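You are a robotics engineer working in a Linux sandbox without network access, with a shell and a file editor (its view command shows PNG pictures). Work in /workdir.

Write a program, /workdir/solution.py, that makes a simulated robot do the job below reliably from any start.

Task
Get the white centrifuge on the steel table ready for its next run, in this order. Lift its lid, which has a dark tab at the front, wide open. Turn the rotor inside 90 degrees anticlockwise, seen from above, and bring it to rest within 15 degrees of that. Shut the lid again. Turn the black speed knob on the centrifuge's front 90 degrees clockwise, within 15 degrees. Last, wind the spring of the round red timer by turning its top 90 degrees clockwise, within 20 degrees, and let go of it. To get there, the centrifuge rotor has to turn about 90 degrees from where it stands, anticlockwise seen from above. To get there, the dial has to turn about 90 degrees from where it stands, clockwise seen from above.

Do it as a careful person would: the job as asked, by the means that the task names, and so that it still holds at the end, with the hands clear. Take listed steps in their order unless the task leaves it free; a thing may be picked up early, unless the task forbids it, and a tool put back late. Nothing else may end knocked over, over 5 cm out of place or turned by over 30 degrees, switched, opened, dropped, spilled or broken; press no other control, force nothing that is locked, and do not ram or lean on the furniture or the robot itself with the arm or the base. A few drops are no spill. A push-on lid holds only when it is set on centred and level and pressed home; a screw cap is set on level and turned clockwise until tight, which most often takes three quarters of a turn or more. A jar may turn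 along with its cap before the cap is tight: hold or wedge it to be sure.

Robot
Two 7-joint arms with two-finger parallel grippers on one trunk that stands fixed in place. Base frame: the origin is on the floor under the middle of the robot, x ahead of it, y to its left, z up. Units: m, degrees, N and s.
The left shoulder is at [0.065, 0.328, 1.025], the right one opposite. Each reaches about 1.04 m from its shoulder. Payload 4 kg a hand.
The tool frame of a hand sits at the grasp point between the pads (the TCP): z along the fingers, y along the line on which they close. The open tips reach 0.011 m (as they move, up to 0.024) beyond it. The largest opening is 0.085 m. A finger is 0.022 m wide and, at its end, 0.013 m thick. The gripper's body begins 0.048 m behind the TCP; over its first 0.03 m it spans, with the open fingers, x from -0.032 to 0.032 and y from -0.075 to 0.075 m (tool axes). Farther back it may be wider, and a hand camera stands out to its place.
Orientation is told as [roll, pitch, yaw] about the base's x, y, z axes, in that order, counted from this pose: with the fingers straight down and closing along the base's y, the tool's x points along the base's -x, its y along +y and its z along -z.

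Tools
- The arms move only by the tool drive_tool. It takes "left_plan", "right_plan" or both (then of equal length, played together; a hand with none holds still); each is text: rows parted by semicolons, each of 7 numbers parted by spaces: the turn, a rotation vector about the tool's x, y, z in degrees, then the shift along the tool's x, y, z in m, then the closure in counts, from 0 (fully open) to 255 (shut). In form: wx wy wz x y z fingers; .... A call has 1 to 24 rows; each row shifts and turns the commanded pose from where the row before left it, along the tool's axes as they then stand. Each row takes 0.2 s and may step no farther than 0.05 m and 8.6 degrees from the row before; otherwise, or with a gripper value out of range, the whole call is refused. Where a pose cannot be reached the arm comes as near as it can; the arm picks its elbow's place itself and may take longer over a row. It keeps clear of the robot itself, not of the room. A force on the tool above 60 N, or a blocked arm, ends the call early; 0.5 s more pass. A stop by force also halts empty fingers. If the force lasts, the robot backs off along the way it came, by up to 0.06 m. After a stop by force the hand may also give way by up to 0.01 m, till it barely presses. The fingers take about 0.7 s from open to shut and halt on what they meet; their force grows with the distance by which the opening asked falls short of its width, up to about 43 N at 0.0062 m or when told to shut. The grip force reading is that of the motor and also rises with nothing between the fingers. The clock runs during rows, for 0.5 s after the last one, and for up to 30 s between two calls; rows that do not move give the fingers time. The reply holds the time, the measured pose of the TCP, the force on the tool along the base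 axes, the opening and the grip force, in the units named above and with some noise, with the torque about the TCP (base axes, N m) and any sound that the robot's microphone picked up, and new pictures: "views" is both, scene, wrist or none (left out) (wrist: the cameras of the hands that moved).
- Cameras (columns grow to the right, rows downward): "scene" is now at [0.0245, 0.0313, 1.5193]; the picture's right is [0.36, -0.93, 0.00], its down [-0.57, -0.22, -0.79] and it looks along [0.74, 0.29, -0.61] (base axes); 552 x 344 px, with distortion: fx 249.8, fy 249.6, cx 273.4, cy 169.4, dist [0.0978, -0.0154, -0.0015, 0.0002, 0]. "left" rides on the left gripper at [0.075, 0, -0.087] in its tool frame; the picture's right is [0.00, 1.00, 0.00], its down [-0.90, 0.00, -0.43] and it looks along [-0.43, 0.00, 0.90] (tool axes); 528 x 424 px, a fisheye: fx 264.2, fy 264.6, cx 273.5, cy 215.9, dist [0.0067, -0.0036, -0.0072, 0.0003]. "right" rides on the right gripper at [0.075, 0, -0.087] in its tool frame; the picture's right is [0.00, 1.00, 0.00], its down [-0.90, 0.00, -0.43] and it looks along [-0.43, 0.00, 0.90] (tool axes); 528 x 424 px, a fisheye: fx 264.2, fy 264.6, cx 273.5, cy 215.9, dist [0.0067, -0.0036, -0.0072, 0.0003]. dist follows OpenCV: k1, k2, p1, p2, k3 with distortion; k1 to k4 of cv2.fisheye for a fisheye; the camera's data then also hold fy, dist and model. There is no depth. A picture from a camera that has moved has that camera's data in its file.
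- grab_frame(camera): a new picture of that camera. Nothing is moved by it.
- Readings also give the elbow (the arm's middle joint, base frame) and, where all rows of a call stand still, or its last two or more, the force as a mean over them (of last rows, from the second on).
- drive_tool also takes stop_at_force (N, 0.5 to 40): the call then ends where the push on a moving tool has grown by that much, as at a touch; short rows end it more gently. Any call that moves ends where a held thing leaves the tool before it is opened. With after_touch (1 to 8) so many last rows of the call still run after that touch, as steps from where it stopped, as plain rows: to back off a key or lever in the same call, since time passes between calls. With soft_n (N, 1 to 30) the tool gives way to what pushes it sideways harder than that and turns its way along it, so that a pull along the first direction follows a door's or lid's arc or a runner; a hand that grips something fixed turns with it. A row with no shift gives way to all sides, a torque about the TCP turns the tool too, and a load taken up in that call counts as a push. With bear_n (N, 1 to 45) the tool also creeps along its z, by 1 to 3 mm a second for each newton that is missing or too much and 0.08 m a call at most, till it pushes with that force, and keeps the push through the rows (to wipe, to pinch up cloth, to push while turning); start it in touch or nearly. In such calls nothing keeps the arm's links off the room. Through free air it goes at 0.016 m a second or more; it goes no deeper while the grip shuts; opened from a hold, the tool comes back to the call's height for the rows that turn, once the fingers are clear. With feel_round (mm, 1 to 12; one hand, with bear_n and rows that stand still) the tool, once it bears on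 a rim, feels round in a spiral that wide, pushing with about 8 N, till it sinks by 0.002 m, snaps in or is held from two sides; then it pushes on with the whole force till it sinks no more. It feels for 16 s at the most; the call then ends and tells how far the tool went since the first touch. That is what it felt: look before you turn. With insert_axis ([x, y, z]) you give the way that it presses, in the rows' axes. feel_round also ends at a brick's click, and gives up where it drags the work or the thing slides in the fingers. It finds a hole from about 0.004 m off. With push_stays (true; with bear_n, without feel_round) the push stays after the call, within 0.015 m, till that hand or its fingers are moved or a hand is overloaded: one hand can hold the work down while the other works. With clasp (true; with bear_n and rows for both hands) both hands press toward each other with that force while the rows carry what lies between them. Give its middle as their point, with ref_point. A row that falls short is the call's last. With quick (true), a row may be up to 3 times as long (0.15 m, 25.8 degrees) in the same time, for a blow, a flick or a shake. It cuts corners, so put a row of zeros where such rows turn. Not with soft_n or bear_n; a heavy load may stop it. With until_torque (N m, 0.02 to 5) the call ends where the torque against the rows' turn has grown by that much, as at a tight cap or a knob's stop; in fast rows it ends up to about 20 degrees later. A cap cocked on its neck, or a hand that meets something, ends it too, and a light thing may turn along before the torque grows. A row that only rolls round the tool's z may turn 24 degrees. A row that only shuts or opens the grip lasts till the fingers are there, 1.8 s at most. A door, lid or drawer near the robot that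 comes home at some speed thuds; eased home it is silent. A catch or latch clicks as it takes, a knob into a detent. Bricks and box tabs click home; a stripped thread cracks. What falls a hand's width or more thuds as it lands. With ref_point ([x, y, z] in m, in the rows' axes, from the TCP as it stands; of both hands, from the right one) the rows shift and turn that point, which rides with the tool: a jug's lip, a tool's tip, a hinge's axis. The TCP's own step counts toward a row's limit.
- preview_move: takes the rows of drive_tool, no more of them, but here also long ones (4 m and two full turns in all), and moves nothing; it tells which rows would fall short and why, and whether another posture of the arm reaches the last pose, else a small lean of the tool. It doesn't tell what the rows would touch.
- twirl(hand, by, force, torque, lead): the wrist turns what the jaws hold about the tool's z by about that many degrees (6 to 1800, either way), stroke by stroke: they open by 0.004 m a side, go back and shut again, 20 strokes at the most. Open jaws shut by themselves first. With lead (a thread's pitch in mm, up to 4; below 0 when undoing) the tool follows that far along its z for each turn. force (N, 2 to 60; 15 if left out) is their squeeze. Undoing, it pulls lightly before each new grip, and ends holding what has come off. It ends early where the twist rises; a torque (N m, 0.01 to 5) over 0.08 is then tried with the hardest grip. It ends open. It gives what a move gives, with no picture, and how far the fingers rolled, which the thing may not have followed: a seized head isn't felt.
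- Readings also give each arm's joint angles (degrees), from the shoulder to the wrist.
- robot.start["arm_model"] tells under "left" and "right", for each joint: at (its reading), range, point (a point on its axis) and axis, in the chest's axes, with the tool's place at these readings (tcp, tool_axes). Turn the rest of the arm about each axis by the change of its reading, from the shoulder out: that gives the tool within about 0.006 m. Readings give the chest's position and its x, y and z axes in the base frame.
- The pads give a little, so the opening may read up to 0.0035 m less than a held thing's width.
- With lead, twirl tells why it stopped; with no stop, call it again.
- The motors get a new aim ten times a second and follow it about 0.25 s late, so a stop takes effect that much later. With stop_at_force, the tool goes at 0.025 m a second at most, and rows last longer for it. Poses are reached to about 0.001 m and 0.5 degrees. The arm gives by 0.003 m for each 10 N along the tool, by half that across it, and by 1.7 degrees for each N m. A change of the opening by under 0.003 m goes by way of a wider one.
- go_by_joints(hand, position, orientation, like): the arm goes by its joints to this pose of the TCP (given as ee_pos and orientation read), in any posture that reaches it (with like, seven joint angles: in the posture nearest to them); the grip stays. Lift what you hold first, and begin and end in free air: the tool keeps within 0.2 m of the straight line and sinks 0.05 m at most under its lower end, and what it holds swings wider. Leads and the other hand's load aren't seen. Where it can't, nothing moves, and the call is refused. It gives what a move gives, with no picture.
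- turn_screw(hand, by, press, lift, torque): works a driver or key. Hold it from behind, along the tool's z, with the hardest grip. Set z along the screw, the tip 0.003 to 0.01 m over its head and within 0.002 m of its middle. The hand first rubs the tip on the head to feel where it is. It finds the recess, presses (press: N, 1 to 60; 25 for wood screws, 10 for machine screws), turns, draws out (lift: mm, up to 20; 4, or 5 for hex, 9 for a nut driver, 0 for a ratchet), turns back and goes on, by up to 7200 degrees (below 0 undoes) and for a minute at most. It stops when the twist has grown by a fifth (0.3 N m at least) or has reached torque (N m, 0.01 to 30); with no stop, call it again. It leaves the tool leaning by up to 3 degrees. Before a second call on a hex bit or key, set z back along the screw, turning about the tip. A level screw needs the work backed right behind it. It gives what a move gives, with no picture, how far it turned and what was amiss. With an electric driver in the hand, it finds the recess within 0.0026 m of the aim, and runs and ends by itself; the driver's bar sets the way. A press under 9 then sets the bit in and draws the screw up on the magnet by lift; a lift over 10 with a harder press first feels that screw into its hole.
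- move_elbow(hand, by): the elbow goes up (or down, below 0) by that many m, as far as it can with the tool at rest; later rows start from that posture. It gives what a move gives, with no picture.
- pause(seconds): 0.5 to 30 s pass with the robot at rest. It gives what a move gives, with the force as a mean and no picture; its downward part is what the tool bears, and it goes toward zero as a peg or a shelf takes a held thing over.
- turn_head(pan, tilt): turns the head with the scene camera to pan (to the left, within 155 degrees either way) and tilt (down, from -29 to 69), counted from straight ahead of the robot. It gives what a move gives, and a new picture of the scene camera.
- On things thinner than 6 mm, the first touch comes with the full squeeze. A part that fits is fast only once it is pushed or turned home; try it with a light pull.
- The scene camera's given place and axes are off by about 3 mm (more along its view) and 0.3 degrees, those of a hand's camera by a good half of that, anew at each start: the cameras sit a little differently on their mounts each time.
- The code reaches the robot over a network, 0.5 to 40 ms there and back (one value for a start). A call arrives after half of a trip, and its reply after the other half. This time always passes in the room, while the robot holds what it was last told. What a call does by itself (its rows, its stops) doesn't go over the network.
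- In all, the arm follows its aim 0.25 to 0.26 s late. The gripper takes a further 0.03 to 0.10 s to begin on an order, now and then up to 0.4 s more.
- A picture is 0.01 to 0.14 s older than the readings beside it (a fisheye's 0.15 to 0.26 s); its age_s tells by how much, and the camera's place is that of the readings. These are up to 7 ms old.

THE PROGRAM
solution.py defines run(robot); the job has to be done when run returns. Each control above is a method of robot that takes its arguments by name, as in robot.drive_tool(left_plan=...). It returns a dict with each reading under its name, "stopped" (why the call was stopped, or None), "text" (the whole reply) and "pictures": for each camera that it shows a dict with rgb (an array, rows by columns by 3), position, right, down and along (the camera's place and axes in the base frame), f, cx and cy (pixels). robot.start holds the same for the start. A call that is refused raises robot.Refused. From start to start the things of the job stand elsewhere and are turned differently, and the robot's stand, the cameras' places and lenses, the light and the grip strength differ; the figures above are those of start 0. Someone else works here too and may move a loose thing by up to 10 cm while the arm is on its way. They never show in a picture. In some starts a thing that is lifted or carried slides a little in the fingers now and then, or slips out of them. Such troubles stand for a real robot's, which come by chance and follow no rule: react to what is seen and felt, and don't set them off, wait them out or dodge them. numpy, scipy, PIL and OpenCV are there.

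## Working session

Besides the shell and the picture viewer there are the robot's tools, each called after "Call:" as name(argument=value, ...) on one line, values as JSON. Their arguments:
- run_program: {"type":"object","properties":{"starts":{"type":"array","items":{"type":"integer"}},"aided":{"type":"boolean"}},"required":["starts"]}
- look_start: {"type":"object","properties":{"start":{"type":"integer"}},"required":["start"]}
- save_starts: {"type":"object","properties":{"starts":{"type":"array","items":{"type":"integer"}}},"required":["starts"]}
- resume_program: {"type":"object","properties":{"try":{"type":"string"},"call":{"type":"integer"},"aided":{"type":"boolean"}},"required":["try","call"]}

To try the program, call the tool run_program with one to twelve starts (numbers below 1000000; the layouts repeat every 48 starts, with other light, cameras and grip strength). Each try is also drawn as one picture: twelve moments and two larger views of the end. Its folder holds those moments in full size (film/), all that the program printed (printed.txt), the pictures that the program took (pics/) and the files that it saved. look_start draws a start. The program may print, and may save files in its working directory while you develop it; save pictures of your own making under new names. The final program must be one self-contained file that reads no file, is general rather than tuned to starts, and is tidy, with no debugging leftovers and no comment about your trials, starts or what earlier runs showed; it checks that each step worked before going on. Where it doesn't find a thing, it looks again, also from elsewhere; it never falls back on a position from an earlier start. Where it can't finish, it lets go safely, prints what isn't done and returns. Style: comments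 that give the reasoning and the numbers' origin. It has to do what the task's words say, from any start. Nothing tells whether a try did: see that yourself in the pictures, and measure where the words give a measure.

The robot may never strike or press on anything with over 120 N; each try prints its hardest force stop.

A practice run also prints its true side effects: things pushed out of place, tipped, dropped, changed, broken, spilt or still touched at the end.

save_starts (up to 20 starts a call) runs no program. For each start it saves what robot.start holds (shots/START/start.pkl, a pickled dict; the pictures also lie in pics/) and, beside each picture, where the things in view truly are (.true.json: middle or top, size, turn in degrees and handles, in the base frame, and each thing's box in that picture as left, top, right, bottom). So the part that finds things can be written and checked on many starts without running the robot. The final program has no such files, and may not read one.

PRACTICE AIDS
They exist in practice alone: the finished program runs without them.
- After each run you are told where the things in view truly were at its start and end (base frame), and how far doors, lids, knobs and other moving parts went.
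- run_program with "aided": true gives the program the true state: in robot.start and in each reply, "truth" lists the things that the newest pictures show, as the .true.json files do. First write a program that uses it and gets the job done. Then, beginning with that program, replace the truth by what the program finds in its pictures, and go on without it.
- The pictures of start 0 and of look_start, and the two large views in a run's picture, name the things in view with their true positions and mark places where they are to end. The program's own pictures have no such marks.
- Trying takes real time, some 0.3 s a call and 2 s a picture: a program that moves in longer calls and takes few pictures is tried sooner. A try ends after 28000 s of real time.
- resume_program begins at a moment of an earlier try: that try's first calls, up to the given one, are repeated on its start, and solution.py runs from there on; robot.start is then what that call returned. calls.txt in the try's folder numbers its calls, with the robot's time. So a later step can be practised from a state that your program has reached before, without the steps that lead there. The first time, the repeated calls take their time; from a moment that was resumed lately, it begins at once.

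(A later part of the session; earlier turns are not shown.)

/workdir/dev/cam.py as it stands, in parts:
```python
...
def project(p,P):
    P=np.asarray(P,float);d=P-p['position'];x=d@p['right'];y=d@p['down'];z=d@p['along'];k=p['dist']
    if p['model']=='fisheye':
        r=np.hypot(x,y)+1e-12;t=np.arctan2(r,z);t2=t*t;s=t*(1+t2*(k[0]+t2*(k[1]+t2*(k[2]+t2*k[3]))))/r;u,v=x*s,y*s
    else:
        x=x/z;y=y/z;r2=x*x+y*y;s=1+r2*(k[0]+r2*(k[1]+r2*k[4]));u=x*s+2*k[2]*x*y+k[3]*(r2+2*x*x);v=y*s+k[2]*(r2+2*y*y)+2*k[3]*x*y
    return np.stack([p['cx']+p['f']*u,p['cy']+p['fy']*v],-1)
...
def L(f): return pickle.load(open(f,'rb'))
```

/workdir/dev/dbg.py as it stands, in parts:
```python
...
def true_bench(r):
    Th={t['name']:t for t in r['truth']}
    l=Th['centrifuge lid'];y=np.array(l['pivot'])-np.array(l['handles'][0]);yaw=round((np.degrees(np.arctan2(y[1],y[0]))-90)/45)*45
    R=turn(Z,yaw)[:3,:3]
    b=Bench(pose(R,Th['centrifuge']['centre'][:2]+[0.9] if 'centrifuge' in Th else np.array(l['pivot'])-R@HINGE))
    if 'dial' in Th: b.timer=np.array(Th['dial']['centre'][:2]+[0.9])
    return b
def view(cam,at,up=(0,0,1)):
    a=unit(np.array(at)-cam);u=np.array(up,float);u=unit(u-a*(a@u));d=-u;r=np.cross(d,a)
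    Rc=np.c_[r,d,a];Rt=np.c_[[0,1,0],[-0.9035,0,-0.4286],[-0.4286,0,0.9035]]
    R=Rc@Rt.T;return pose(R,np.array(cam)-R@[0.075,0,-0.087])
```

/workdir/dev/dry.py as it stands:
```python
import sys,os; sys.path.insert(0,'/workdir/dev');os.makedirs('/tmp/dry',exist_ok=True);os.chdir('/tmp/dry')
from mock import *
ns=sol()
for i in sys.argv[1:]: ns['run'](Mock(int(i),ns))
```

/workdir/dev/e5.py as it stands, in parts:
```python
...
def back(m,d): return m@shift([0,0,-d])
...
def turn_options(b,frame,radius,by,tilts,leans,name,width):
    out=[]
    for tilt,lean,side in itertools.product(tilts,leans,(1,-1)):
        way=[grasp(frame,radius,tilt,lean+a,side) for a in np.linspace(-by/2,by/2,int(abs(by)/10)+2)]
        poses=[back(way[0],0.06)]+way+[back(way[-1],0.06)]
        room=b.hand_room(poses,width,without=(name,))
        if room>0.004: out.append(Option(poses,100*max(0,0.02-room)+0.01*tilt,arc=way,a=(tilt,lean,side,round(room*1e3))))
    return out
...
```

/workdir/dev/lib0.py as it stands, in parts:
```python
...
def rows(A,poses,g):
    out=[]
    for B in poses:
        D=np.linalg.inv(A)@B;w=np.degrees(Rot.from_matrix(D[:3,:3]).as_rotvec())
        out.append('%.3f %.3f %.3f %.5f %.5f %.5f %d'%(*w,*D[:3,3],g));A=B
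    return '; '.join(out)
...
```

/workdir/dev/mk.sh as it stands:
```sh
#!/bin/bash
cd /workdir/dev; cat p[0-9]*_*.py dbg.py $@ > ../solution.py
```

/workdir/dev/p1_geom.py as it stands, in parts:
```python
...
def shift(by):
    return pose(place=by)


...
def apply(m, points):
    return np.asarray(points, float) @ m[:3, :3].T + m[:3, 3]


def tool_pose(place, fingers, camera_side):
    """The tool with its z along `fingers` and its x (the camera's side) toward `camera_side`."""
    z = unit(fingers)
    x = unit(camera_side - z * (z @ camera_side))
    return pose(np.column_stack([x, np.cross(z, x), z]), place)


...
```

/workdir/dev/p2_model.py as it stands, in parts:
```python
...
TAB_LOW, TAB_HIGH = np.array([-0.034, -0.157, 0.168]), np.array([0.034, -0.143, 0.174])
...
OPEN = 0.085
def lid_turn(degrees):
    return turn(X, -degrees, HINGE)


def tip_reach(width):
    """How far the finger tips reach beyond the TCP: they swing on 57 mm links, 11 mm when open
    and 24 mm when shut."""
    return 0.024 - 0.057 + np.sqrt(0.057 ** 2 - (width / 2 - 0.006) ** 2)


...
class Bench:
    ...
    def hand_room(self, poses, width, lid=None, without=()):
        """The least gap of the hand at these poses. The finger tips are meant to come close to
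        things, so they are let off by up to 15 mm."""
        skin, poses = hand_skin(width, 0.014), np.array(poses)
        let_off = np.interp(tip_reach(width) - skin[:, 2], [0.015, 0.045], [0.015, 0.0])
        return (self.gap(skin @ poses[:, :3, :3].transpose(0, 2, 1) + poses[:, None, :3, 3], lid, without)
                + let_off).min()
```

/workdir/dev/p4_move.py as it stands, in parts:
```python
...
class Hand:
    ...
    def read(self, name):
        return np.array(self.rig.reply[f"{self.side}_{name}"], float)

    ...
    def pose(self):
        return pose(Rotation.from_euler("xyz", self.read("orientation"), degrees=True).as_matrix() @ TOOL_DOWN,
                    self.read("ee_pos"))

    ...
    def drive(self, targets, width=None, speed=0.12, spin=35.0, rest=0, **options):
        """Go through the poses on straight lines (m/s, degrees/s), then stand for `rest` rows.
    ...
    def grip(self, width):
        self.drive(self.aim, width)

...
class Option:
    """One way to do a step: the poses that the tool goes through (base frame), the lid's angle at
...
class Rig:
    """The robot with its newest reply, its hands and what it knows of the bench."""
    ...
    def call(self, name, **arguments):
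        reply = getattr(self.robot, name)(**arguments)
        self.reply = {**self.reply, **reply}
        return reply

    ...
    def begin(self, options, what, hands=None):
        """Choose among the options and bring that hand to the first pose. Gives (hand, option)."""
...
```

View /workdir/runs/015_start10/film.png

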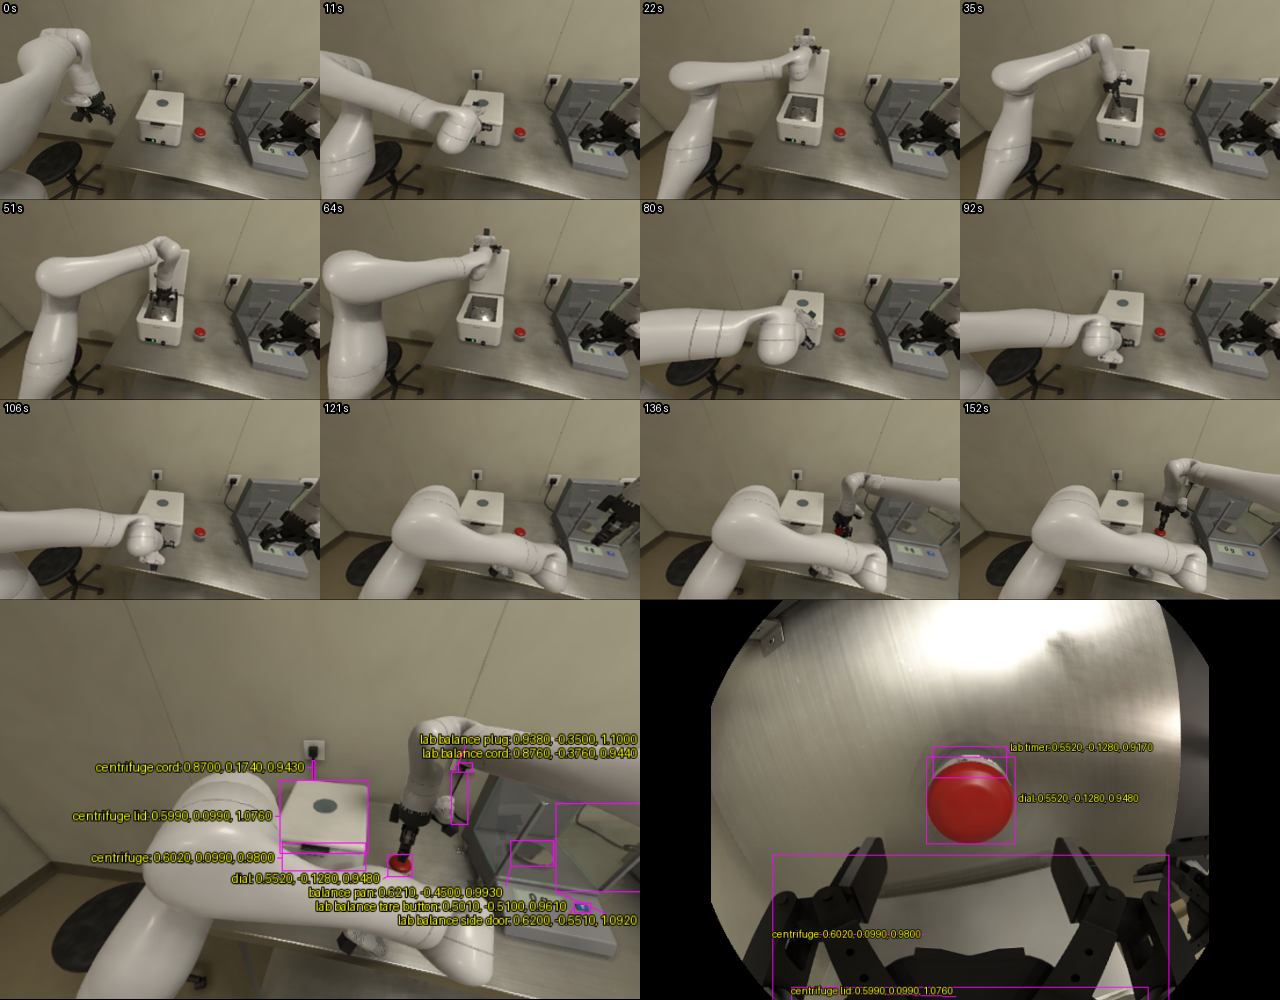

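```bash
cd /workdir/dev; cat > e6.py <<'E'
def run(robot):
    rig=Rig(robot);b=rig.bench=true_bench(robot.start);C=b.frame
    snap=lambda:rig.call('grab_frame',camera=H.side)
    t=b.timer
    for az in range(0,360,45):
        opts=[]
        for el,d in ((50,0.15),(60,0.16),(70,0.17)):
          for up in (1,-1):
            c=t+[0,0,0.04]+d*np.array([np.cos(np.radians(el))*np.cos(np.radians(az)),np.cos(np.radians(el))*np.sin(np.radians(az)),np.sin(np.radians(el))])
            for lift in (0.0,0.04,0.08):
                m=view(c,t+[0,0,0.04+lift*up],(0,0,up))
                if b.hand_room([m],OPEN)>0.012: opts.append(Option([m],el/10+lift))
        try: H,o=rig.begin(opts,'look',rig.hands[1:])
        except Trouble as e: print(az,e);continue
        H.drive(o.way[0],rest=2);snap()
    for press in (5,10):
        F=shift(b.timer+[0,0,0.038])
        H,o=rig.begin(turn_options(b,F,0.031,-90,(0,15,30),range(0,360,30),'timer',OPEN),'timer',rig.hands[1:]);print(H.side,o.a)
        H.drive(o.way[0],rest=1);snap()
        H.drive(o.arc[0],speed=0.06);H.grip(0.056);snap()
        H.drive(o.arc[0],rest=5,bear_n=press);snap()
        H.drive(o.arc[1:],spin=30,rest=2,bear_n=press);snap()
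        H.grip(OPEN);snap();H.drive(o.way[-1]);snap()
E
sed -n '/^def run/q;p' e5.py > t5.py; ./mk.sh t5.py e6.py; python3 dry.py 22 | grep -v '^#'
```

```text
right (15, 240, 1, 34)
right (15, 210, 1, 27)
```

Call:
run_program(starts=[22], aided=true)

```text
start 22: the program ran to its end; ended at 143 s after 105 calls; force stops 0; side effects: none; picture: runs/016_start22/film.png
truly, at the start (base frame, m): centrifuge lid middle [0.599, 0.0, 1.076], turned to -0.0 degrees (shut 0.0, open 100.0); centrifuge speed knob middle [0.451, -0.03, 0.932], turned to 0.0 degrees (shut 0.0, open 270.0); dial middle [0.409, -0.178, 0.948], turned to 0.0 degrees (shut 0.0, open 355.0); lab timer middle [0.409, -0.178, 0.917], turned 64.0 degrees; centrifuge power button middle [0.457, -0.084, 0.926], slid to -0.0 (shut 0.0, open 0.002); lab balance tare button middle [0.501, -0.61, 0.961], slid to -0.0 (shut 0.0, open 0.002); lab balance side door middle [0.62, -0.651, 1.092], slid to 0.0 (shut 0.0, open 0.108); centrifuge middle [0.602, 0.0, 0.98], turned -90.0 degrees
truly, at the end (base frame, m): centrifuge lid middle [0.599, 0.0, 1.076], turned to -0.0 degrees (shut 0.0, open 100.0); centrifuge speed knob middle [0.451, -0.03, 0.932], turned to 0.0 degrees (shut 0.0, open 270.0); dial middle [0.411, -0.175, 0.948], turned to 174.4 degrees (shut 0.0, open 355.0); lab timer middle [0.411, -0.175, 0.917], turned 60.0 degrees; centrifuge power button middle [0.457, -0.084, 0.926], slid to -0.0 (shut 0.0, open 0.002); centrifuge middle [0.602, 0.0, 0.98], turned -90.0 degrees; balance pan middle [0.621, -0.55, 0.993], turned -90.0 degrees
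truly, parts that move: centrifuge lid turns from 0 (shut) to 100 (open) degrees: -0 at the start, -0 to -0 on the way, -0 at the end; centrifuge speed knob turns from 0 (shut) to 270 (open) degrees: 0 at the start, 0 to 0 on the way, 0 at the end; dial turns from 0 (shut) to 355 (open) degrees: 0 at the start, 0 to 174.8 on the way, 174.4 at the end; centrifuge power button slides from 0 (shut) to 2 (open) mm: -0 at the start, -0 to -0 on the way, -0 at the end; lab balance tare button slides from 0 (shut) to 2 (open) mm: -0 at the start, -0 to -0 on the way, -0 at the end; lab balance side door slides from 0 (shut) to 108 (open) mm: 0 at the start, 0 to 0 on the way, 0 at the end
08, -137, -74, -23] dq0 {'lid': -0.0, 'knob': 0.0, 'dial': 85.9, 'timer': ([0.409, -0.177], 61.0, 0)}
#91 go r t129 [ 196.4 -197.6  119.1] F [ 0.2 -0.1  0.6] M [ 0.02 -0.01 -0.03] w84.6 g0 [-46, 51, -109, 107, -134, -78, 6] dq1 {'lid': -0.0, 'knob': 0.0, 'dial': 85.7, 'timer': ([0.409, -0.177], 61.0, 0)}
#92 dr r t130 [ 196.2 -197.7  119.1] F [1.1 1.4 0.1] M [ 0.01 -0.    0.01] w84.6 g0 [-45, 51, -109, 107, -134, -78, 6]  {'lid': -0.0, 'knob': 0.0, 'dial': 85.6, 'timer': ([0.409, -0.177], 61.0, 0)}
right (15, 210, 1, 27)
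#93 dr r t131 [ 196.2 -197.7  119.1] F [-0.1 -0.3  1. ] M [-0.01  0.02  0.  ] w84.6 g0 [-45, 51, -109, 107, -134, -78, 6]  {'lid': -0.0, 'knob': 0.0, 'dial': 85.5, 'timer': ([0.409, -0.177], 61.0, 0)}
#94 snap right {'lid': -0.0, 'knob': 0.0, 'dial': 85.5, 'timer': ([0.409, -0.177], 61.0, 0)}
#95 dr r t132 [ 180.8 -194.2   61. ] F [ 0.3  0.2 -0.9] M [-0.02  0.02  0.  ] w84.6 g0 [-41, 53, -101, 113, -128, -70, 2]  {'lid': -0.0, 'knob': 0.0, 'dial': 85.3, 'timer': ([0.409, -0.177], 61.0, 0)}
#96 dr r t134 [ 181.9 -193.7   62.4] F [ 1.1 -0.1  1. ] M [-0.1   0.02  0.04] w61.1 g14 [-42, 53, -102, 112, -129, -70, 2]  {'lid': -0.0, 'knob': 0.0, 'dial': 85.5, 'timer': ([0.41, -0.177], 61.0, 0)}
#97 snap right {'lid': -0.0, 'knob': 0.0, 'dial': 85.5, 'timer': ([0.41, -0.177], 61.0, 0)}
#98 dr r t135 [ 181.  -193.    62.1] F [ 3.3 -0.7  9.8] M [-0.13 -0.02  0.03] w61.1 g15 [-41, 53, -101, 112, -129, -70, 2]  {'lid': -0.0, 'knob': 0.0, 'dial': 86.1, 'timer': ([0.41, -0.176], 62.0, 0)}
#99 snap right {'lid': -0.0, 'knob': 0.0, 'dial': 86.1, 'timer': ([0.41, -0.176], 62.0, 0)}
#100 dr r t140 [ 173.9 -196.2   60.6] F [-1.1 -0.9  8.7] M [ 0.01 -0.07  0.03] w61.1 g14 [-20, 21, -68, 115, -139, -56, -84]  {'lid': -0.0, 'knob': 0.0, 'dial': 174.8, 'timer': ([0.411, -0.175], 61.0, 0)}
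#101 snap right {'lid': -0.0, 'knob': 0.0, 'dial': 174.8, 'timer': ([0.411, -0.175], 61.0, 0)}
#102 dr r t142 [ 173.9 -196.2   60.6] F [0.7 0.6 0.8] M [ 0.01  0.01 -0.01] w84.8 g0 [-20, 21, -68, 115, -139, -56, -84]  {'lid': -0.0, 'knob': 0.0, 'dial': 174.5, 'timer': ([0.411, -0.175], 60.0, 0)}
#103 snap right {'lid': -0.0, 'knob': 0.0, 'dial': 174.5, 'timer': ([0.411, -0.175], 60.0, 0)}
#104 dr r t143 [ 171.2 -212.5  113.4] F [0.4 0.1 0. ] M [ 0.02 -0.01 -0.04] w84.8 g0 [-28, 15, -76, 110, -149, -62, -75]  {'lid': -0.0, 'knob': 0.0, 'dial': 174.4, 'timer': ([0.411, -0.175], 60.0, 0)}
#105 snap right {'lid': -0.0, 'knob': 0.0, 'dial': 174.4, 'timer': ([0.411, -0.175], 60.0, 0)}
```

```bash
cd /workdir/runs/016_start22; grep -B1 snap printed.txt | grep -v '^--' | cut -c1-200 | sed -n 17,34p; cd ../../dev; python3 - <<'E'
from cam import *
import glob
fs=sorted(glob.glob('../runs/016_start22/s*.pkl'));rows=[];crops=[]
for f in fs:
    p,C,T=L(f);t=[x for x in T if x['name']=='lab timer']
    if not t: continue
    t=t[0];c=np.array(t['centre'][:2]+[0.9])
    a,z=np.meshgrid(np.radians(np.arange(0,360,0.4)),np.arange(0.066,-0.002,-0.0005))
    P=c+np.stack([0.031*np.cos(a),0.031*np.sin(a),z],-1);q=project(p,P).astype(np.float32)
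    im=cv2.remap(p['rgb'][...,::-1].copy(),q[...,0],q[...,1],cv2.INTER_CUBIC)
    vis=((p['position']-P)[...,0]*np.cos(a)+(p['position']-P)[...,1]*np.sin(a))>0;im[~vis]=0
    d=[x for x in T if x['name']=='dial'][0]
    cv2.putText(im,'%s yaw %d dial %d'%(f[-8:],t['yaw'],d['now']),(0,12),0,0.45,(0,255,255))
    u,v=project(p,c+[0,0,0.035]).astype(int);cr=cv2.getRectSubPix(p['rgb'][...,::-1].copy(),(170,170),(float(u),float(v)));crops.append(cv2.resize(cr,None,fx=2,fy=2,interpolation=cv2.INTER_CUBIC))
    rows.append(im)
cv2.imwrite('/tmp/m.png',np.hstack([np.vstack(rows[:8]),np.vstack([np.hstack(crops[i:i+2]) for i in (0,2,4)]+[np.zeros((rows[0].shape[0]*8-1020,680,3),np.uint8)])]))
E
```

```text
#76 dr r t110 [ 196.1 -198.   119.3] F [ 0.2  0.6 -0.3] M [ 0.04 -0.    0.01] w85.2 g0 [-43, 55, -113, 107, -130, -83, 1]  {'lid': -0.0, 'knob': 0.0, 'dial': 0.0, 'timer': ([0.409, -0.178], 64.0, 0)}
#77 snap right {'lid': -0.0, 'knob': 0.0, 'dial': 0.0, 'timer': ([0.409, -0.178], 64.0, 0)}
#79 dr r t113 [ 180.4 -193.4   61.6] F [-0.4 -0.8  0.5] M [ 0.04 -0.01 -0.02] w61.5 g17 [-39, 58, -106, 113, -124, -76, -3]  {'lid': -0.0, 'knob': 0.0, 'dial': 0.0, 'timer': ([0.409, -0.178], 64.0, 0)
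#80 snap right {'lid': -0.0, 'knob': 0.0, 'dial': 0.0, 'timer': ([0.409, -0.178], 64.0, 0)}
#81 dr r t115 [ 180.4 -193.4   61.6] F [ 1.3 -1.4  4.1] M [-0.04 -0.03  0.  ] w61.5 g17 [-39, 58, -106, 113, -124, -76, -3]  {'lid': -0.0, 'knob': 0.0, 'dial': 0.0, 'timer': ([0.409, -0.178], 64.0, 0)
#82 snap right {'lid': -0.0, 'knob': 0.0, 'dial': 0.0, 'timer': ([0.409, -0.178], 64.0, 0)}
#83 dr r t120 [ 176.1 -195.6   61.5] F [1.5 1.1 4.5] M [ 0.02 -0.03 -0.03] w61.5 g16 [-23, 25, -75, 115, -135, -60, -88]  {'lid': -0.0, 'knob': 0.0, 'dial': 87.1, 'timer': ([0.409, -0.177], 61.0, 0)}
#84 snap right {'lid': -0.0, 'knob': 0.0, 'dial': 87.1, 'timer': ([0.409, -0.177], 61.0, 0)}
#85 dr r t121 [ 176.  -195.8   61.5] F [-0.8  0.4  0.3] M [-0.01  0.03 -0.01] w84.6 g0 [-23, 25, -75, 115, -135, -60, -88]  {'lid': -0.0, 'knob': 0.0, 'dial': 86.5, 'timer': ([0.409, -0.177], 61.0, 0)
#86 snap right {'lid': -0.0, 'knob': 0.0, 'dial': 86.5, 'timer': ([0.409, -0.177], 61.0, 0)}
#87 dr r t122 [ 171.1 -212.3  116.1] F [-0.9  0.4  0.1] M [ 0.01 -0.03  0.  ] w84.6 g0 [-31, 19, -84, 110, -144, -66, -81]  {'lid': -0.0, 'knob': 0.0, 'dial': 86.4, 'timer': ([0.409, -0.177], 61.0, 0)
#88 snap right {'lid': -0.0, 'knob': 0.0, 'dial': 86.4, 'timer': ([0.409, -0.177], 61.0, 0)}
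#93 dr r t131 [ 196.2 -197.7  119.1] F [-0.1 -0.3  1. ] M [-0.01  0.02  0.  ] w84.6 g0 [-45, 51, -109, 107, -134, -78, 6]  {'lid': -0.0, 'knob': 0.0, 'dial': 85.5, 'timer': ([0.409, -0.177], 61.0, 0)}
#94 snap right {'lid': -0.0, 'knob': 0.0, 'dial': 85.5, 'timer': ([0.409, -0.177], 61.0, 0)}
#96 dr r t134 [ 181.9 -193.7   62.4] F [ 1.1 -0.1  1. ] M [-0.1   0.02  0.04] w61.1 g14 [-42, 53, -102, 112, -129, -70, 2]  {'lid': -0.0, 'knob': 0.0, 'dial': 85.5, 'timer': ([0.41, -0.177], 61.0, 0)}
#97 snap right {'lid': -0.0, 'knob': 0.0, 'dial': 85.5, 'timer': ([0.41, -0.177], 61.0, 0)}
#98 dr r t135 [ 181.  -193.    62.1] F [ 3.3 -0.7  9.8] M [-0.13 -0.02  0.03] w61.1 g15 [-41, 53, -101, 112, -129, -70, 2]  {'lid': -0.0, 'knob': 0.0, 'dial': 86.1, 'timer': ([0.41, -0.176], 62.0, 0)}
#99 snap right {'lid': -0.0, 'knob': 0.0, 'dial': 86.1, 'timer': ([0.41, -0.176], 62.0, 0)}
```

View /tmp/m.png

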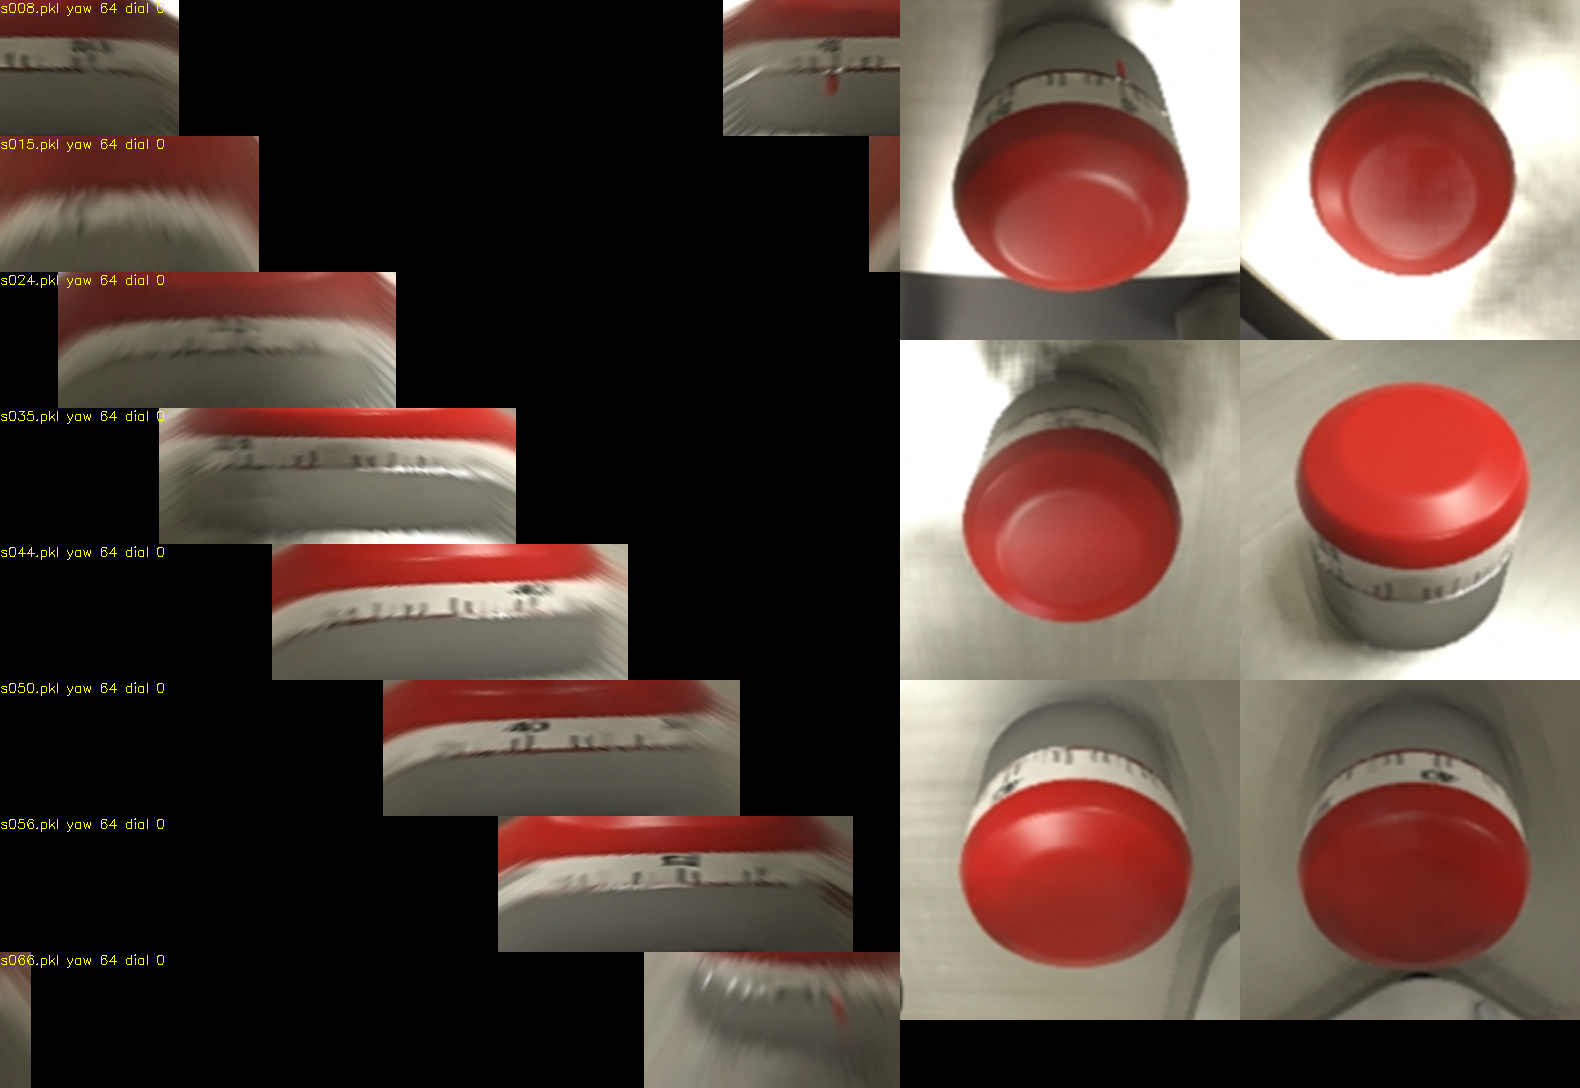

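```bash
cd /workdir/dev; cat > e7.py <<'E'
TAB_WIDTH=0.070
def tab_pose(lid,pitch,zm=0,cl=0.0015):
    b=np.radians(pitch+lid)
    fingers=np.array([0,np.cos(b),np.sin(b)])
    off=cl+0.011*abs(np.sin(b))+0.010*max(0,-np.cos(b))
    tip=np.array([0,TAB_HIGH[1]-off,0.171+zm])
    return lid_turn(lid)@tool_pose(tip-tip_reach(TAB_WIDTH)*fingers,fingers,np.cross(X,fingers))
def run(robot):
    rig=Rig(robot);b=rig.bench=true_bench(robot.start);C=b.frame
    snap=lambda:rig.call('grab_frame',camera=H.side)
    def rep(tag):
        T={t['name']:t for t in rig.reply['truth']};l=T['centrifuge lid'];th=l['now']
        M=np.linalg.inv(C@lid_turn(th))@H.pose();be=np.degrees(np.arctan2(M[2,2],M[1,2]))
        tip=apply(M,[0,0,tip_reach(0.07)]);F=(C@lid_turn(th))[:3,:3].T@H.read('contact_force')
        print('TAB',tag,'lid %.1f beta %.0f zM %.1f clear %.1f'%(th,be,tip[2]*1e3-171,-143-(tip[1]*1e3+11*abs(np.sin(np.radians(be))))),'F',F.round(),'w %.1f g %.0f'%(H.read('grip_width')*1e3,H.read('gripper_force')),l['pivot'],'THUD' if 'thud' in rig.reply['text'] else '')
    for a0,a1,w in ((-45,-30,0.0655),(-45,-30,0.05),(-45,0,0.05),(-45,-30,0.061)):
      for lids,zm in ((np.linspace(0,98,15),-0.001),(np.r_[np.linspace(100,20,11),16,12,8,4],0.0)):
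        arc=[C@tab_pose(l,np.interp(l,[0,30,100],[a0,max(a1-15,-25) ,a1]),zm+(0.002 if a1==0 and lids[0] else 0)) for l in lids]
        H,o=rig.begin([Option([back(arc[0],0.06)]+arc,0,[lids[0]]+list(lids))],'lid')
        print('TAB ---',a0,a1,w)
        H.drive(arc[0],speed=0.06);H.grip(w);rep('grip')
        for i in range(1,15,2): H.drive(arc[i:i+2],speed=0.1);rep('')
        if lids[0]:
            H.drive([C@tab_pose(l,a0,zm) for l in (2,0,-2)],speed=0.01,stop_at_force=6);rep('seat')
        H.grip(OPEN);H.drive(back(H.aim,0.06));rep('free');b.lid=100-lids[0]
E
./mk.sh t5.py e7.py; python3 dry.py 4 2>&1 | tail -3
```

```text
#110 dr r t154 [   0.  -164.   172.3] F [ 0.7 -0.8 -0.3] M [-0.01 -0.01 -0.02] w85.3 g0 [-118, -50, -29, 136, -67, 96, 95]   
#111 dr r t155 [   0.  -206.4  214.7] F [ 0.7 -0.8 -0.3] M [-0.01 -0.01 -0.02] w85.3 g0 [-113, -48, -17, 131, -58, 101, 94]   
TAB free lid -0.0 beta -45 zM 32.4 clear 44.3 F [ 1. -1. -0.] w 85.3 g 0 [0.689, -0.35, 1.064] 
```

Call:
run_program(starts=[4], aided=true)

```text
start 4: the program ran to its end; ended at 155 s after 111 calls; force stops 0; side effects: none; picture: runs/017_start4/film.png
truly, at the start (base frame, m): centrifuge lid middle [0.549, -0.35, 1.076], turned to -0.0 degrees (shut 0.0, open 100.0); centrifuge speed knob middle [0.401, -0.38, 0.932], turned to 0.0 degrees (shut 0.0, open 270.0); dial middle [0.338, -0.32, 0.948], turned to 0.0 degrees (shut 0.0, open 355.0); lab timer middle [0.338, -0.32, 0.917], turned -69.0 degrees; centrifuge power button middle [0.407, -0.434, 0.926], slid to -0.0 (shut 0.0, open 0.002); centrifuge middle [0.552, -0.35, 0.98], turned -90.0 degrees
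truly, at the end (base frame, m): centrifuge lid middle [0.55, -0.35, 1.076], turned to -0.0 degrees (shut 0.0, open 100.0); centrifuge speed knob middle [0.401, -0.38, 0.932], turned to 0.0 degrees (shut 0.0, open 270.0); dial middle [0.338, -0.32, 0.948], turned to 0.0 degrees (shut 0.0, open 355.0); lab timer middle [0.338, -0.32, 0.917], turned -69.0 degrees; centrifuge power button middle [0.407, -0.434, 0.926], slid to -0.0 (shut 0.0, open 0.002); centrifuge middle [0.552, -0.35, 0.98], turned -90.0 degrees
truly, parts that move: centrifuge lid turns from 0 (shut) to 100 (open) degrees: -0 at the start, -0 to 100 on the way, -0 at the end; centrifuge speed knob turns from 0 (shut) to 270 (open) degrees: 0 at the start, 0 to 0 on the way, 0 at the end; dial turns from 0 (shut) to 355 (open) degrees: 0 at the start, 0 to 0 on the way, 0 at the end; centrifuge power button slides from 0 (shut) to 2 (open) mm: -0 at the start, -0 to -0 on the way, -0 at the end
0 zM -0.3 clear 3.2 F [-2. -3. -1.] w 70.0 g 28 [0.689, -0.35, 1.064] 
#104 dr r t144 [  0.1 -51.1 403.4] F [-0.9 -4.9  6. ] M [ 0.11 -0.11 -0.01] w70.0 g27 [-106, -40, -33, 106, -81, 83, 66]  {'lid': 52.0, 'knob': 0.0, 'dial': 0.0, 'timer': ([0.338, -0.32], -69.0, 0)}
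TAB  lid 52.0 beta 26 zM -0.9 clear 5.2 F [-1. -8. -0.] w 70.0 g 27 [0.689, -0.35, 1.064] 
#105 dr r t146 [   0.3 -107.5  345.9] F [ -1.5 -11.7   8.3] M [ 0.01 -0.14  0.  ] w70.0 g28 [-101, -43, -24, 121, -80, 86, 78]  {'lid': 36.2, 'knob': 0.0, 'dial': 0.0, 'timer': ([0.338, -0.32], -69.0, 0)}
TAB  lid 36.2 beta 11 zM -1.6 clear 6.9 F [ -2. -14.  -0.] w 70.0 g 28 [0.689, -0.35, 1.064] 
#106 dr r t147 [   0.2 -145.3  276.6] F [ -3.6 -11.    3.4] M [-0.   -0.15 -0.03] w70.0 g28 [-99, -44, -21, 129, -72, 86, 84]  {'lid': 20.3, 'knob': 0.0, 'dial': 0.0, 'timer': ([0.338, -0.32], -69.0, 0)}
TAB  lid 20.3 beta -11 zM -2.5 clear 5.9 F [ -4. -11.  -1.] w 70.0 g 28 [0.689, -0.35, 1.064] 
#107 dr r t148 [   0.3 -156.8  239.6] F [-0.4 -6.7 -0.1] M [ 0.02 -0.02 -0.06] w70.0 g28 [-101, -44, -22, 132, -68, 86, 86]  {'lid': 12.4, 'knob': 0.0, 'dial': 0.0, 'timer': ([0.338, -0.32], -69.0, 0)}
TAB  lid 12.4 beta -24 zM -2.9 clear 4.0 F [-0. -7. -2.] w 70.0 g 28 [0.689, -0.35, 1.064] 
#108 dr r t149 [   0.2 -162.4  201.2] F [-1.5 -0.9 -0.9] M [ 0.12 -0.06 -0.11] w70.0 g28 [-102, -44, -27, 133, -66, 84, 87]  {'lid': 4.4, 'knob': 0.0, 'dial': 0.0, 'timer': ([0.338, -0.32], -69.0, 0)}
TAB  lid 4.4 beta -38 zM -2.8 clear 1.9 F [-2. -1. -1.] w 70.0 g 28 [0.689, -0.35, 1.064] 
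#109 dr r t152 [   0.1 -163.4  179.5] F [-0.5  0.1 -0.2] M [ 0.06 -0.53 -0.22] w70.0 g28 [-104, -44, -30, 135, -66, 82, 88]  stopped in row 16 (right hand): the force on the tool changed by as much as was asked; the commanded pose now lies on the row's line, as far along as the tool got {'lid': -0.0, 'knob': 0.0, 'dial': 0.0, 'timer': ([0.338, -0.32], -69.0, 0)}
TAB seat lid -0.0 beta -45 zM -2.9 clear 1.3 F [-0.  0. -0.] w 70.0 g 28 [0.689, -0.35, 1.064] 
#110 dr r t154 [   0.1 -163.4  179.5] F [ 0.4 -0.8  0.3] M [-0.02  0.04 -0.02] w85.3 g0 [-104, -44, -30, 135, -66, 82, 88]  {'lid': -0.0, 'knob': 0.0, 'dial': 0.0, 'timer': ([0.338, -0.32], -69.0, 0)}
#111 dr r t155 [  -0.7 -206.3  221.4] F [ 0.1 -0.2  0.7] M [0.   0.04 0.  ] w85.3 g0 [-99, -45, -16, 130, -56, 90, 85]  {'lid': -0.0, 'knob': 0.0, 'dial': 0.0, 'timer': ([0.338, -0.32], -69.0, 0)}
TAB free lid -0.0 beta -45 zM 39.0 clear 44.2 F [ 0. -0.  1.] w 85.3 g 0 [0.689, -0.35, 1.064]
```

```bash
cd /workdir/runs; grep TAB $(ls -d * | tail -1)/printed.txt
```

```text
TAB --- -45 -30 0.0655
TAB grip lid -0.0 beta -45 zM -0.1 clear 1.9 F [-1. -0.  0.] w 70.1 g 15 [0.689, -0.35, 1.064] 
TAB  lid 13.6 beta -22 zM 1.7 clear 4.4 F [-1. -9. -2.] w 70.1 g 16 [0.689, -0.35, 1.064] 
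TAB  lid 27.1 beta 1 zM 3.2 clear 4.7 F [-1. -6. -2.] w 70.1 g 16 [0.689, -0.35, 1.064] 
TAB  lid 41.3 beta 15 zM 3.3 clear 2.3 F [-0. -3. -1.] w 70.1 g 16 [0.689, -0.35, 1.064] 
TAB  lid 55.1 beta 28 zM 3.6 clear 0.9 F [-2.  2. -1.] w 70.1 g 17 [0.689, -0.35, 1.064] 
TAB  lid 69.0 beta 41 zM 3.5 clear 0.0 F [-1.  5. -1.] w 70.1 g 17 [0.689, -0.35, 1.064] 
TAB  lid 83.3 beta 54 zM 3.4 clear 0.2 F [-1.  6. -1.] w 70.1 g 16 [0.689, -0.35, 1.064] 
TAB  lid 97.3 beta 67 zM 3.1 clear 0.5 F [ 1.  7. -1.] w 70.1 g 16 [0.689, -0.35, 1.064] 
TAB free lid 100.0 beta 70 zM -67.4 clear 21.5 F [-1. -0.  0.] w 85.4 g 0 [0.689, -0.35, 1.064] 
TAB --- -45 -30 0.0655
TAB grip lid 100.0 beta 70 zM -0.6 clear 1.8 F [-1. -2.  0.] w 69.8 g 15 [0.689, -0.35, 1.064] 
TAB  lid 84.1 beta 55 zM -0.6 clear 2.3 F [ 0. -2.  0.] w 69.8 g 14 [0.689, -0.35, 1.064] 
TAB  lid 68.2 beta 41 zM -1.5 clear 3.6 F [-1. -6. -0.] w 69.8 g 15 [0.689, -0.35, 1.064] 
TAB  lid 52.4 beta 26 zM -2.6 clear 5.3 F [-1. -9. -1.] w 69.8 g 15 [0.689, -0.35, 1.064] 
TAB  lid 36.4 beta 11 zM -2.5 clear 5.6 F [-1. -9. -2.] w 69.8 g 16 [0.689, -0.35, 1.064] 
TAB  lid 20.6 beta -11 zM -3.0 clear 3.7 F [ 2. -5. -2.] w 69.8 g 15 [0.689, -0.35, 1.064] 
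TAB  lid 12.4 beta -25 zM -3.4 clear 1.8 F [ 0.  0. -1.] w 69.8 g 15 [0.689, -0.35, 1.064] 
TAB  lid 4.3 beta -38 zM -3.3 clear 0.4 F [ 1.  3. -2.] w 69.8 g 16 [0.689, -0.35, 1.064] 
TAB seat lid -0.0 beta -45 zM -3.1 clear 0.2 F [1. 2. 0.] w 69.8 g 16 [0.689, -0.35, 1.064] 
TAB free lid -0.0 beta -45 zM 40.1 clear 44.0 F [0. 0. 0.] w 84.5 g 0 [0.689, -0.35, 1.064] 
TAB --- -45 -30 0.05
TAB grip lid -0.0 beta -45 zM -2.2 clear 1.8 F [ 3. -0. -0.] w 70.1 g 33 [0.689, -0.35, 1.064] 
TAB  lid 13.8 beta -22 zM -1.5 clear 4.3 F [ 2. -7. -2.] w 70.1 g 32 [0.689, -0.35, 1.064] 
TAB  lid 27.9 beta 1 zM -0.7 clear 6.7 F [ -2. -15.  -1.] w 70.1 g 33 [0.689, -0.35, 1.064] 
TAB  lid 41.6 beta 16 zM -0.1 clear 3.3 F [ 1. -4. -0.] w 70.1 g 32 [0.689, -0.35, 1.064] 
TAB  lid 55.8 beta 29 zM 0.4 clear 0.9 F [-1. -1. -1.] w 70.1 g 33 [0.689, -0.35, 1.064] 
TAB  lid 69.4 beta 41 zM 0.4 clear 0.0 F [-2.  1. -1.] w 70.1 g 33 [0.689, -0.35, 1.064] 
TAB  lid 83.8 beta 55 zM 1.2 clear 0.1 F [-2.  1.  1.] w 70.1 g 33 [0.689, -0.35, 1.064] 
TAB  lid 97.6 beta 68 zM 0.4 clear 0.1 F [-0.  2. -0.] w 70.1 g 33 [0.689, -0.35, 1.064] 
TAB free lid 100.0 beta 70 zM -68.1 clear 20.0 F [ 1. -0. -0.] w 85.5 g 0 [0.689, -0.35, 1.064] 
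TAB --- -45 -30 0.05
TAB grip lid 100.0 beta 70 zM 0.3 clear 1.6 F [1. 0. 1.] w 70.1 g 32 [0.689, -0.35, 1.064] 
TAB  lid 84.1 beta 55 zM -0.3 clear 2.1 F [-1. -2.  1.] w 70.1 g 33 [0.689, -0.35, 1.064] 
TAB  lid 68.2 beta 41 zM -0.5 clear 3.5 F [-1. -5.  1.] w 70.1 g 33 [0.689, -0.35, 1.064] 
TAB  lid 51.9 beta 26 zM -0.6 clear 5.5 F [-1. -8. -0.] w 70.1 g 33 [0.689, -0.35, 1.064] 
TAB  lid 36.3 beta 11 zM -1.6 clear 7.8 F [ -0. -14.  -1.] w 70.1 g 33 [0.689, -0.35, 1.064] 
TAB  lid 20.3 beta -11 zM -2.5 clear 7.1 F [  1. -11.  -1.] w 70.1 g 33 [0.689, -0.35, 1.064] 
TAB  lid 12.4 beta -25 zM -2.3 clear 4.8 F [ 2. -7. -1.] w 70.1 g 33 [0.689, -0.35, 1.064] 
TAB  lid 4.3 beta -38 zM -2.9 clear 2.9 F [ 1. -4. -1.] w 70.1 g 33 [0.689, -0.35, 1.064] 
TAB seat lid -0.0 beta -45 zM -2.8 clear 2.2 F [-1.  0.  0.] w 70.1 g 32 [0.689, -0.35, 1.064] 
TAB free lid -0.0 beta -45 zM 40.8 clear 45.6 F [-0.  0.  1.] w 85.3 g 0 [0.689, -0.35, 1.064] 
TAB --- -45 0 0.05
TAB grip lid -0.0 beta -45 zM -1.0 clear 2.5 F [-1. -0.  1.] w 70.0 g 33 [0.689, -0.35, 1.064] 
TAB  lid 13.5 beta -18 zM -0.0 clear 5.7 F [ -2. -12.  -1.] w 70.0 g 33 [0.689, -0.35, 1.064] 
TAB  lid 27.4 beta 10 zM 1.2 clear 4.9 F [-3. -8. -2.] w 70.0 g 33 [0.689, -0.35, 1.064] 
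TAB  lid 41.2 beta 28 zM 2.4 clear 1.8 F [ 0. -2. -1.] w 70.0 g 33 [0.689, -0.35, 1.064] 
TAB  lid 55.1 beta 45 zM 2.4 clear -0.1 F [-1.  0. -2.] w 70.0 g 33 [0.689, -0.35, 1.064] 
TAB  lid 69.4 beta 63 zM 1.9 clear 0.1 F [-2.  2. -1.] w 70.0 g 33 [0.689, -0.35, 1.064] 
TAB  lid 83.6 beta 80 zM 1.9 clear 0.1 F [-4.  3. -0.] w 70.0 g 33 [0.689, -0.35, 1.064] 
TAB  lid 97.7 beta 97 zM 0.6 clear 1.4 F [-1.  2. -0.] w 70.0 g 33 [0.689, -0.35, 1.064] 
TAB free lid 100.0 beta 100 zM -70.6 clear -8.9 F [0. 0. 1.] w 85.3 g 0 [0.689, -0.35, 1.064] 
TAB --- -45 0 0.05
TAB grip lid 100.0 beta 100 zM 1.2 clear 3.0 F [ 1. -1. -0.] w 70.1 g 33 [0.689, -0.35, 1.064] 
TAB  lid 83.6 beta 81 zM 2.7 clear 1.9 F [ 0. -3.  1.] w 70.1 g 33 [0.689, -0.35, 1.064] 
TAB  lid 67.5 beta 61 zM 3.9 clear 1.9 F [ 0. -1. -1.] w 70.1 g 33 [0.689, -0.35, 1.064] 
TAB  lid 51.9 beta 42 zM 3.7 clear 2.7 F [-1. -6. -1.] w 70.1 g 33 [0.689, -0.35, 1.064] 
TAB  lid 35.5 beta 22 zM 3.8 clear 4.2 F [ 1. -8. -0.] w 70.1 g 33 [0.689, -0.35, 1.064] 
TAB  lid 19.4 beta -5 zM 2.9 clear 4.8 F [  1. -12.  -1.] w 70.1 g 32 [0.689, -0.35, 1.064] 
TAB  lid 11.8 beta -21 zM 2.5 clear 1.1 F [ 2. -2. -2.] w 70.1 g 33 [0.689, -0.35, 1.064] 
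TAB  lid 4.0 beta -36 zM 2.1 clear -0.0 F [ 2.  7. -1.] w 70.1 g 33 [0.689, -0.35, 1.064] 
TAB seat lid -0.0 beta -44 zM 1.9 clear 0.0 F [ 2.  3. -1.] w 70.1 g 32 [0.689, -0.35, 1.064] 
TAB free lid -0.0 beta -45 zM 45.6 clear 44.6 F [-0. -0.  0.] w 85.4 g 0 [0.689, -0.35, 1.064] 
TAB --- -45 -30 0.061
TAB grip lid 0.0 beta -45 zM -1.6 clear 1.9 F [ 2. -1. -1.] w 70.0 g 27 [0.689, -0.35, 1.064] 
TAB  lid 13.8 beta -22 zM -1.2 clear 4.4 F [ -2. -10.  -2.] w 70.0 g 28 [0.689, -0.35, 1.064] 
TAB  lid 27.8 beta 1 zM -0.1 clear 6.6 F [ -2. -14.  -1.] w 70.0 g 28 [0.689, -0.35, 1.064] 
TAB  lid 41.6 beta 16 zM 0.8 clear 3.3 F [-0. -5. -2.] w 70.0 g 28 [0.689, -0.35, 1.064] 
TAB  lid 55.6 beta 29 zM 0.9 clear 0.9 F [-0.  1. -2.] w 70.0 g 27 [0.689, -0.35, 1.064] 
TAB  lid 69.6 beta 41 zM 1.0 clear -0.0 F [ 1.  5. -1.] w 70.0 g 27 [0.689, -0.35, 1.064] 
TAB  lid 83.5 beta 54 zM 1.3 clear 0.2 F [-1.  7. -0.] w 70.0 g 27 [0.689, -0.35, 1.064] 
TAB  lid 97.8 beta 67 zM 1.2 clear -0.1 F [-1.  7.  0.] w 70.0 g 27 [0.689, -0.35, 1.064] 
TAB free lid 100.0 beta 70 zM -67.7 clear 21.3 F [ 0. -0. -1.] w 85.2 g 0 [0.689, -0.35, 1.064] 
TAB --- -45 -30 0.061
TAB grip lid 100.0 beta 70 zM 0.3 clear 0.7 F [-0. -0.  1.] w 70.0 g 28 [0.689, -0.35, 1.064] 
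TAB  lid 83.9 beta 55 zM 0.3 clear 1.5 F [-3. -1.  1.] w 70.0 g 27 [0.689, -0.35, 1.064] 
TAB  lid 67.7 beta 40 zM -0.3 clear 3.2 F [-2. -3. -1.] w 70.0 g 28 [0.689, -0.35, 1.064] 
TAB  lid 52.0 beta 26 zM -0.9 clear 5.2 F [-1. -8. -0.] w 70.0 g 27 [0.689, -0.35, 1.064] 
TAB  lid 36.2 beta 11 zM -1.6 clear 6.9 F [ -2. -14.  -0.] w 70.0 g 28 [0.689, -0.35, 1.064] 
TAB  lid 20.3 beta -11 zM -2.5 clear 5.9 F [ -4. -11.  -1.] w 70.0 g 28 [0.689, -0.35, 1.064] 
TAB  lid 12.4 beta -24 zM -2.9 clear 4.0 F [-0. -7. -2.] w 70.0 g 28 [0.689, -0.35, 1.064] 
TAB  lid 4.4 beta -38 zM -2.8 clear 1.9 F [-2. -1. -1.] w 70.0 g 28 [0.689, -0.35, 1.064] 
TAB seat lid -0.0 beta -45 zM -2.9 clear 1.3 F [-0.  0. -0.] w 70.0 g 28 [0.689, -0.35, 1.064] 
TAB free lid -0.0 beta -45 zM 39.0 clear 44.2 F [ 0. -0.  1.] w 85.3 g 0 [0.689, -0.35, 1.064] 
```

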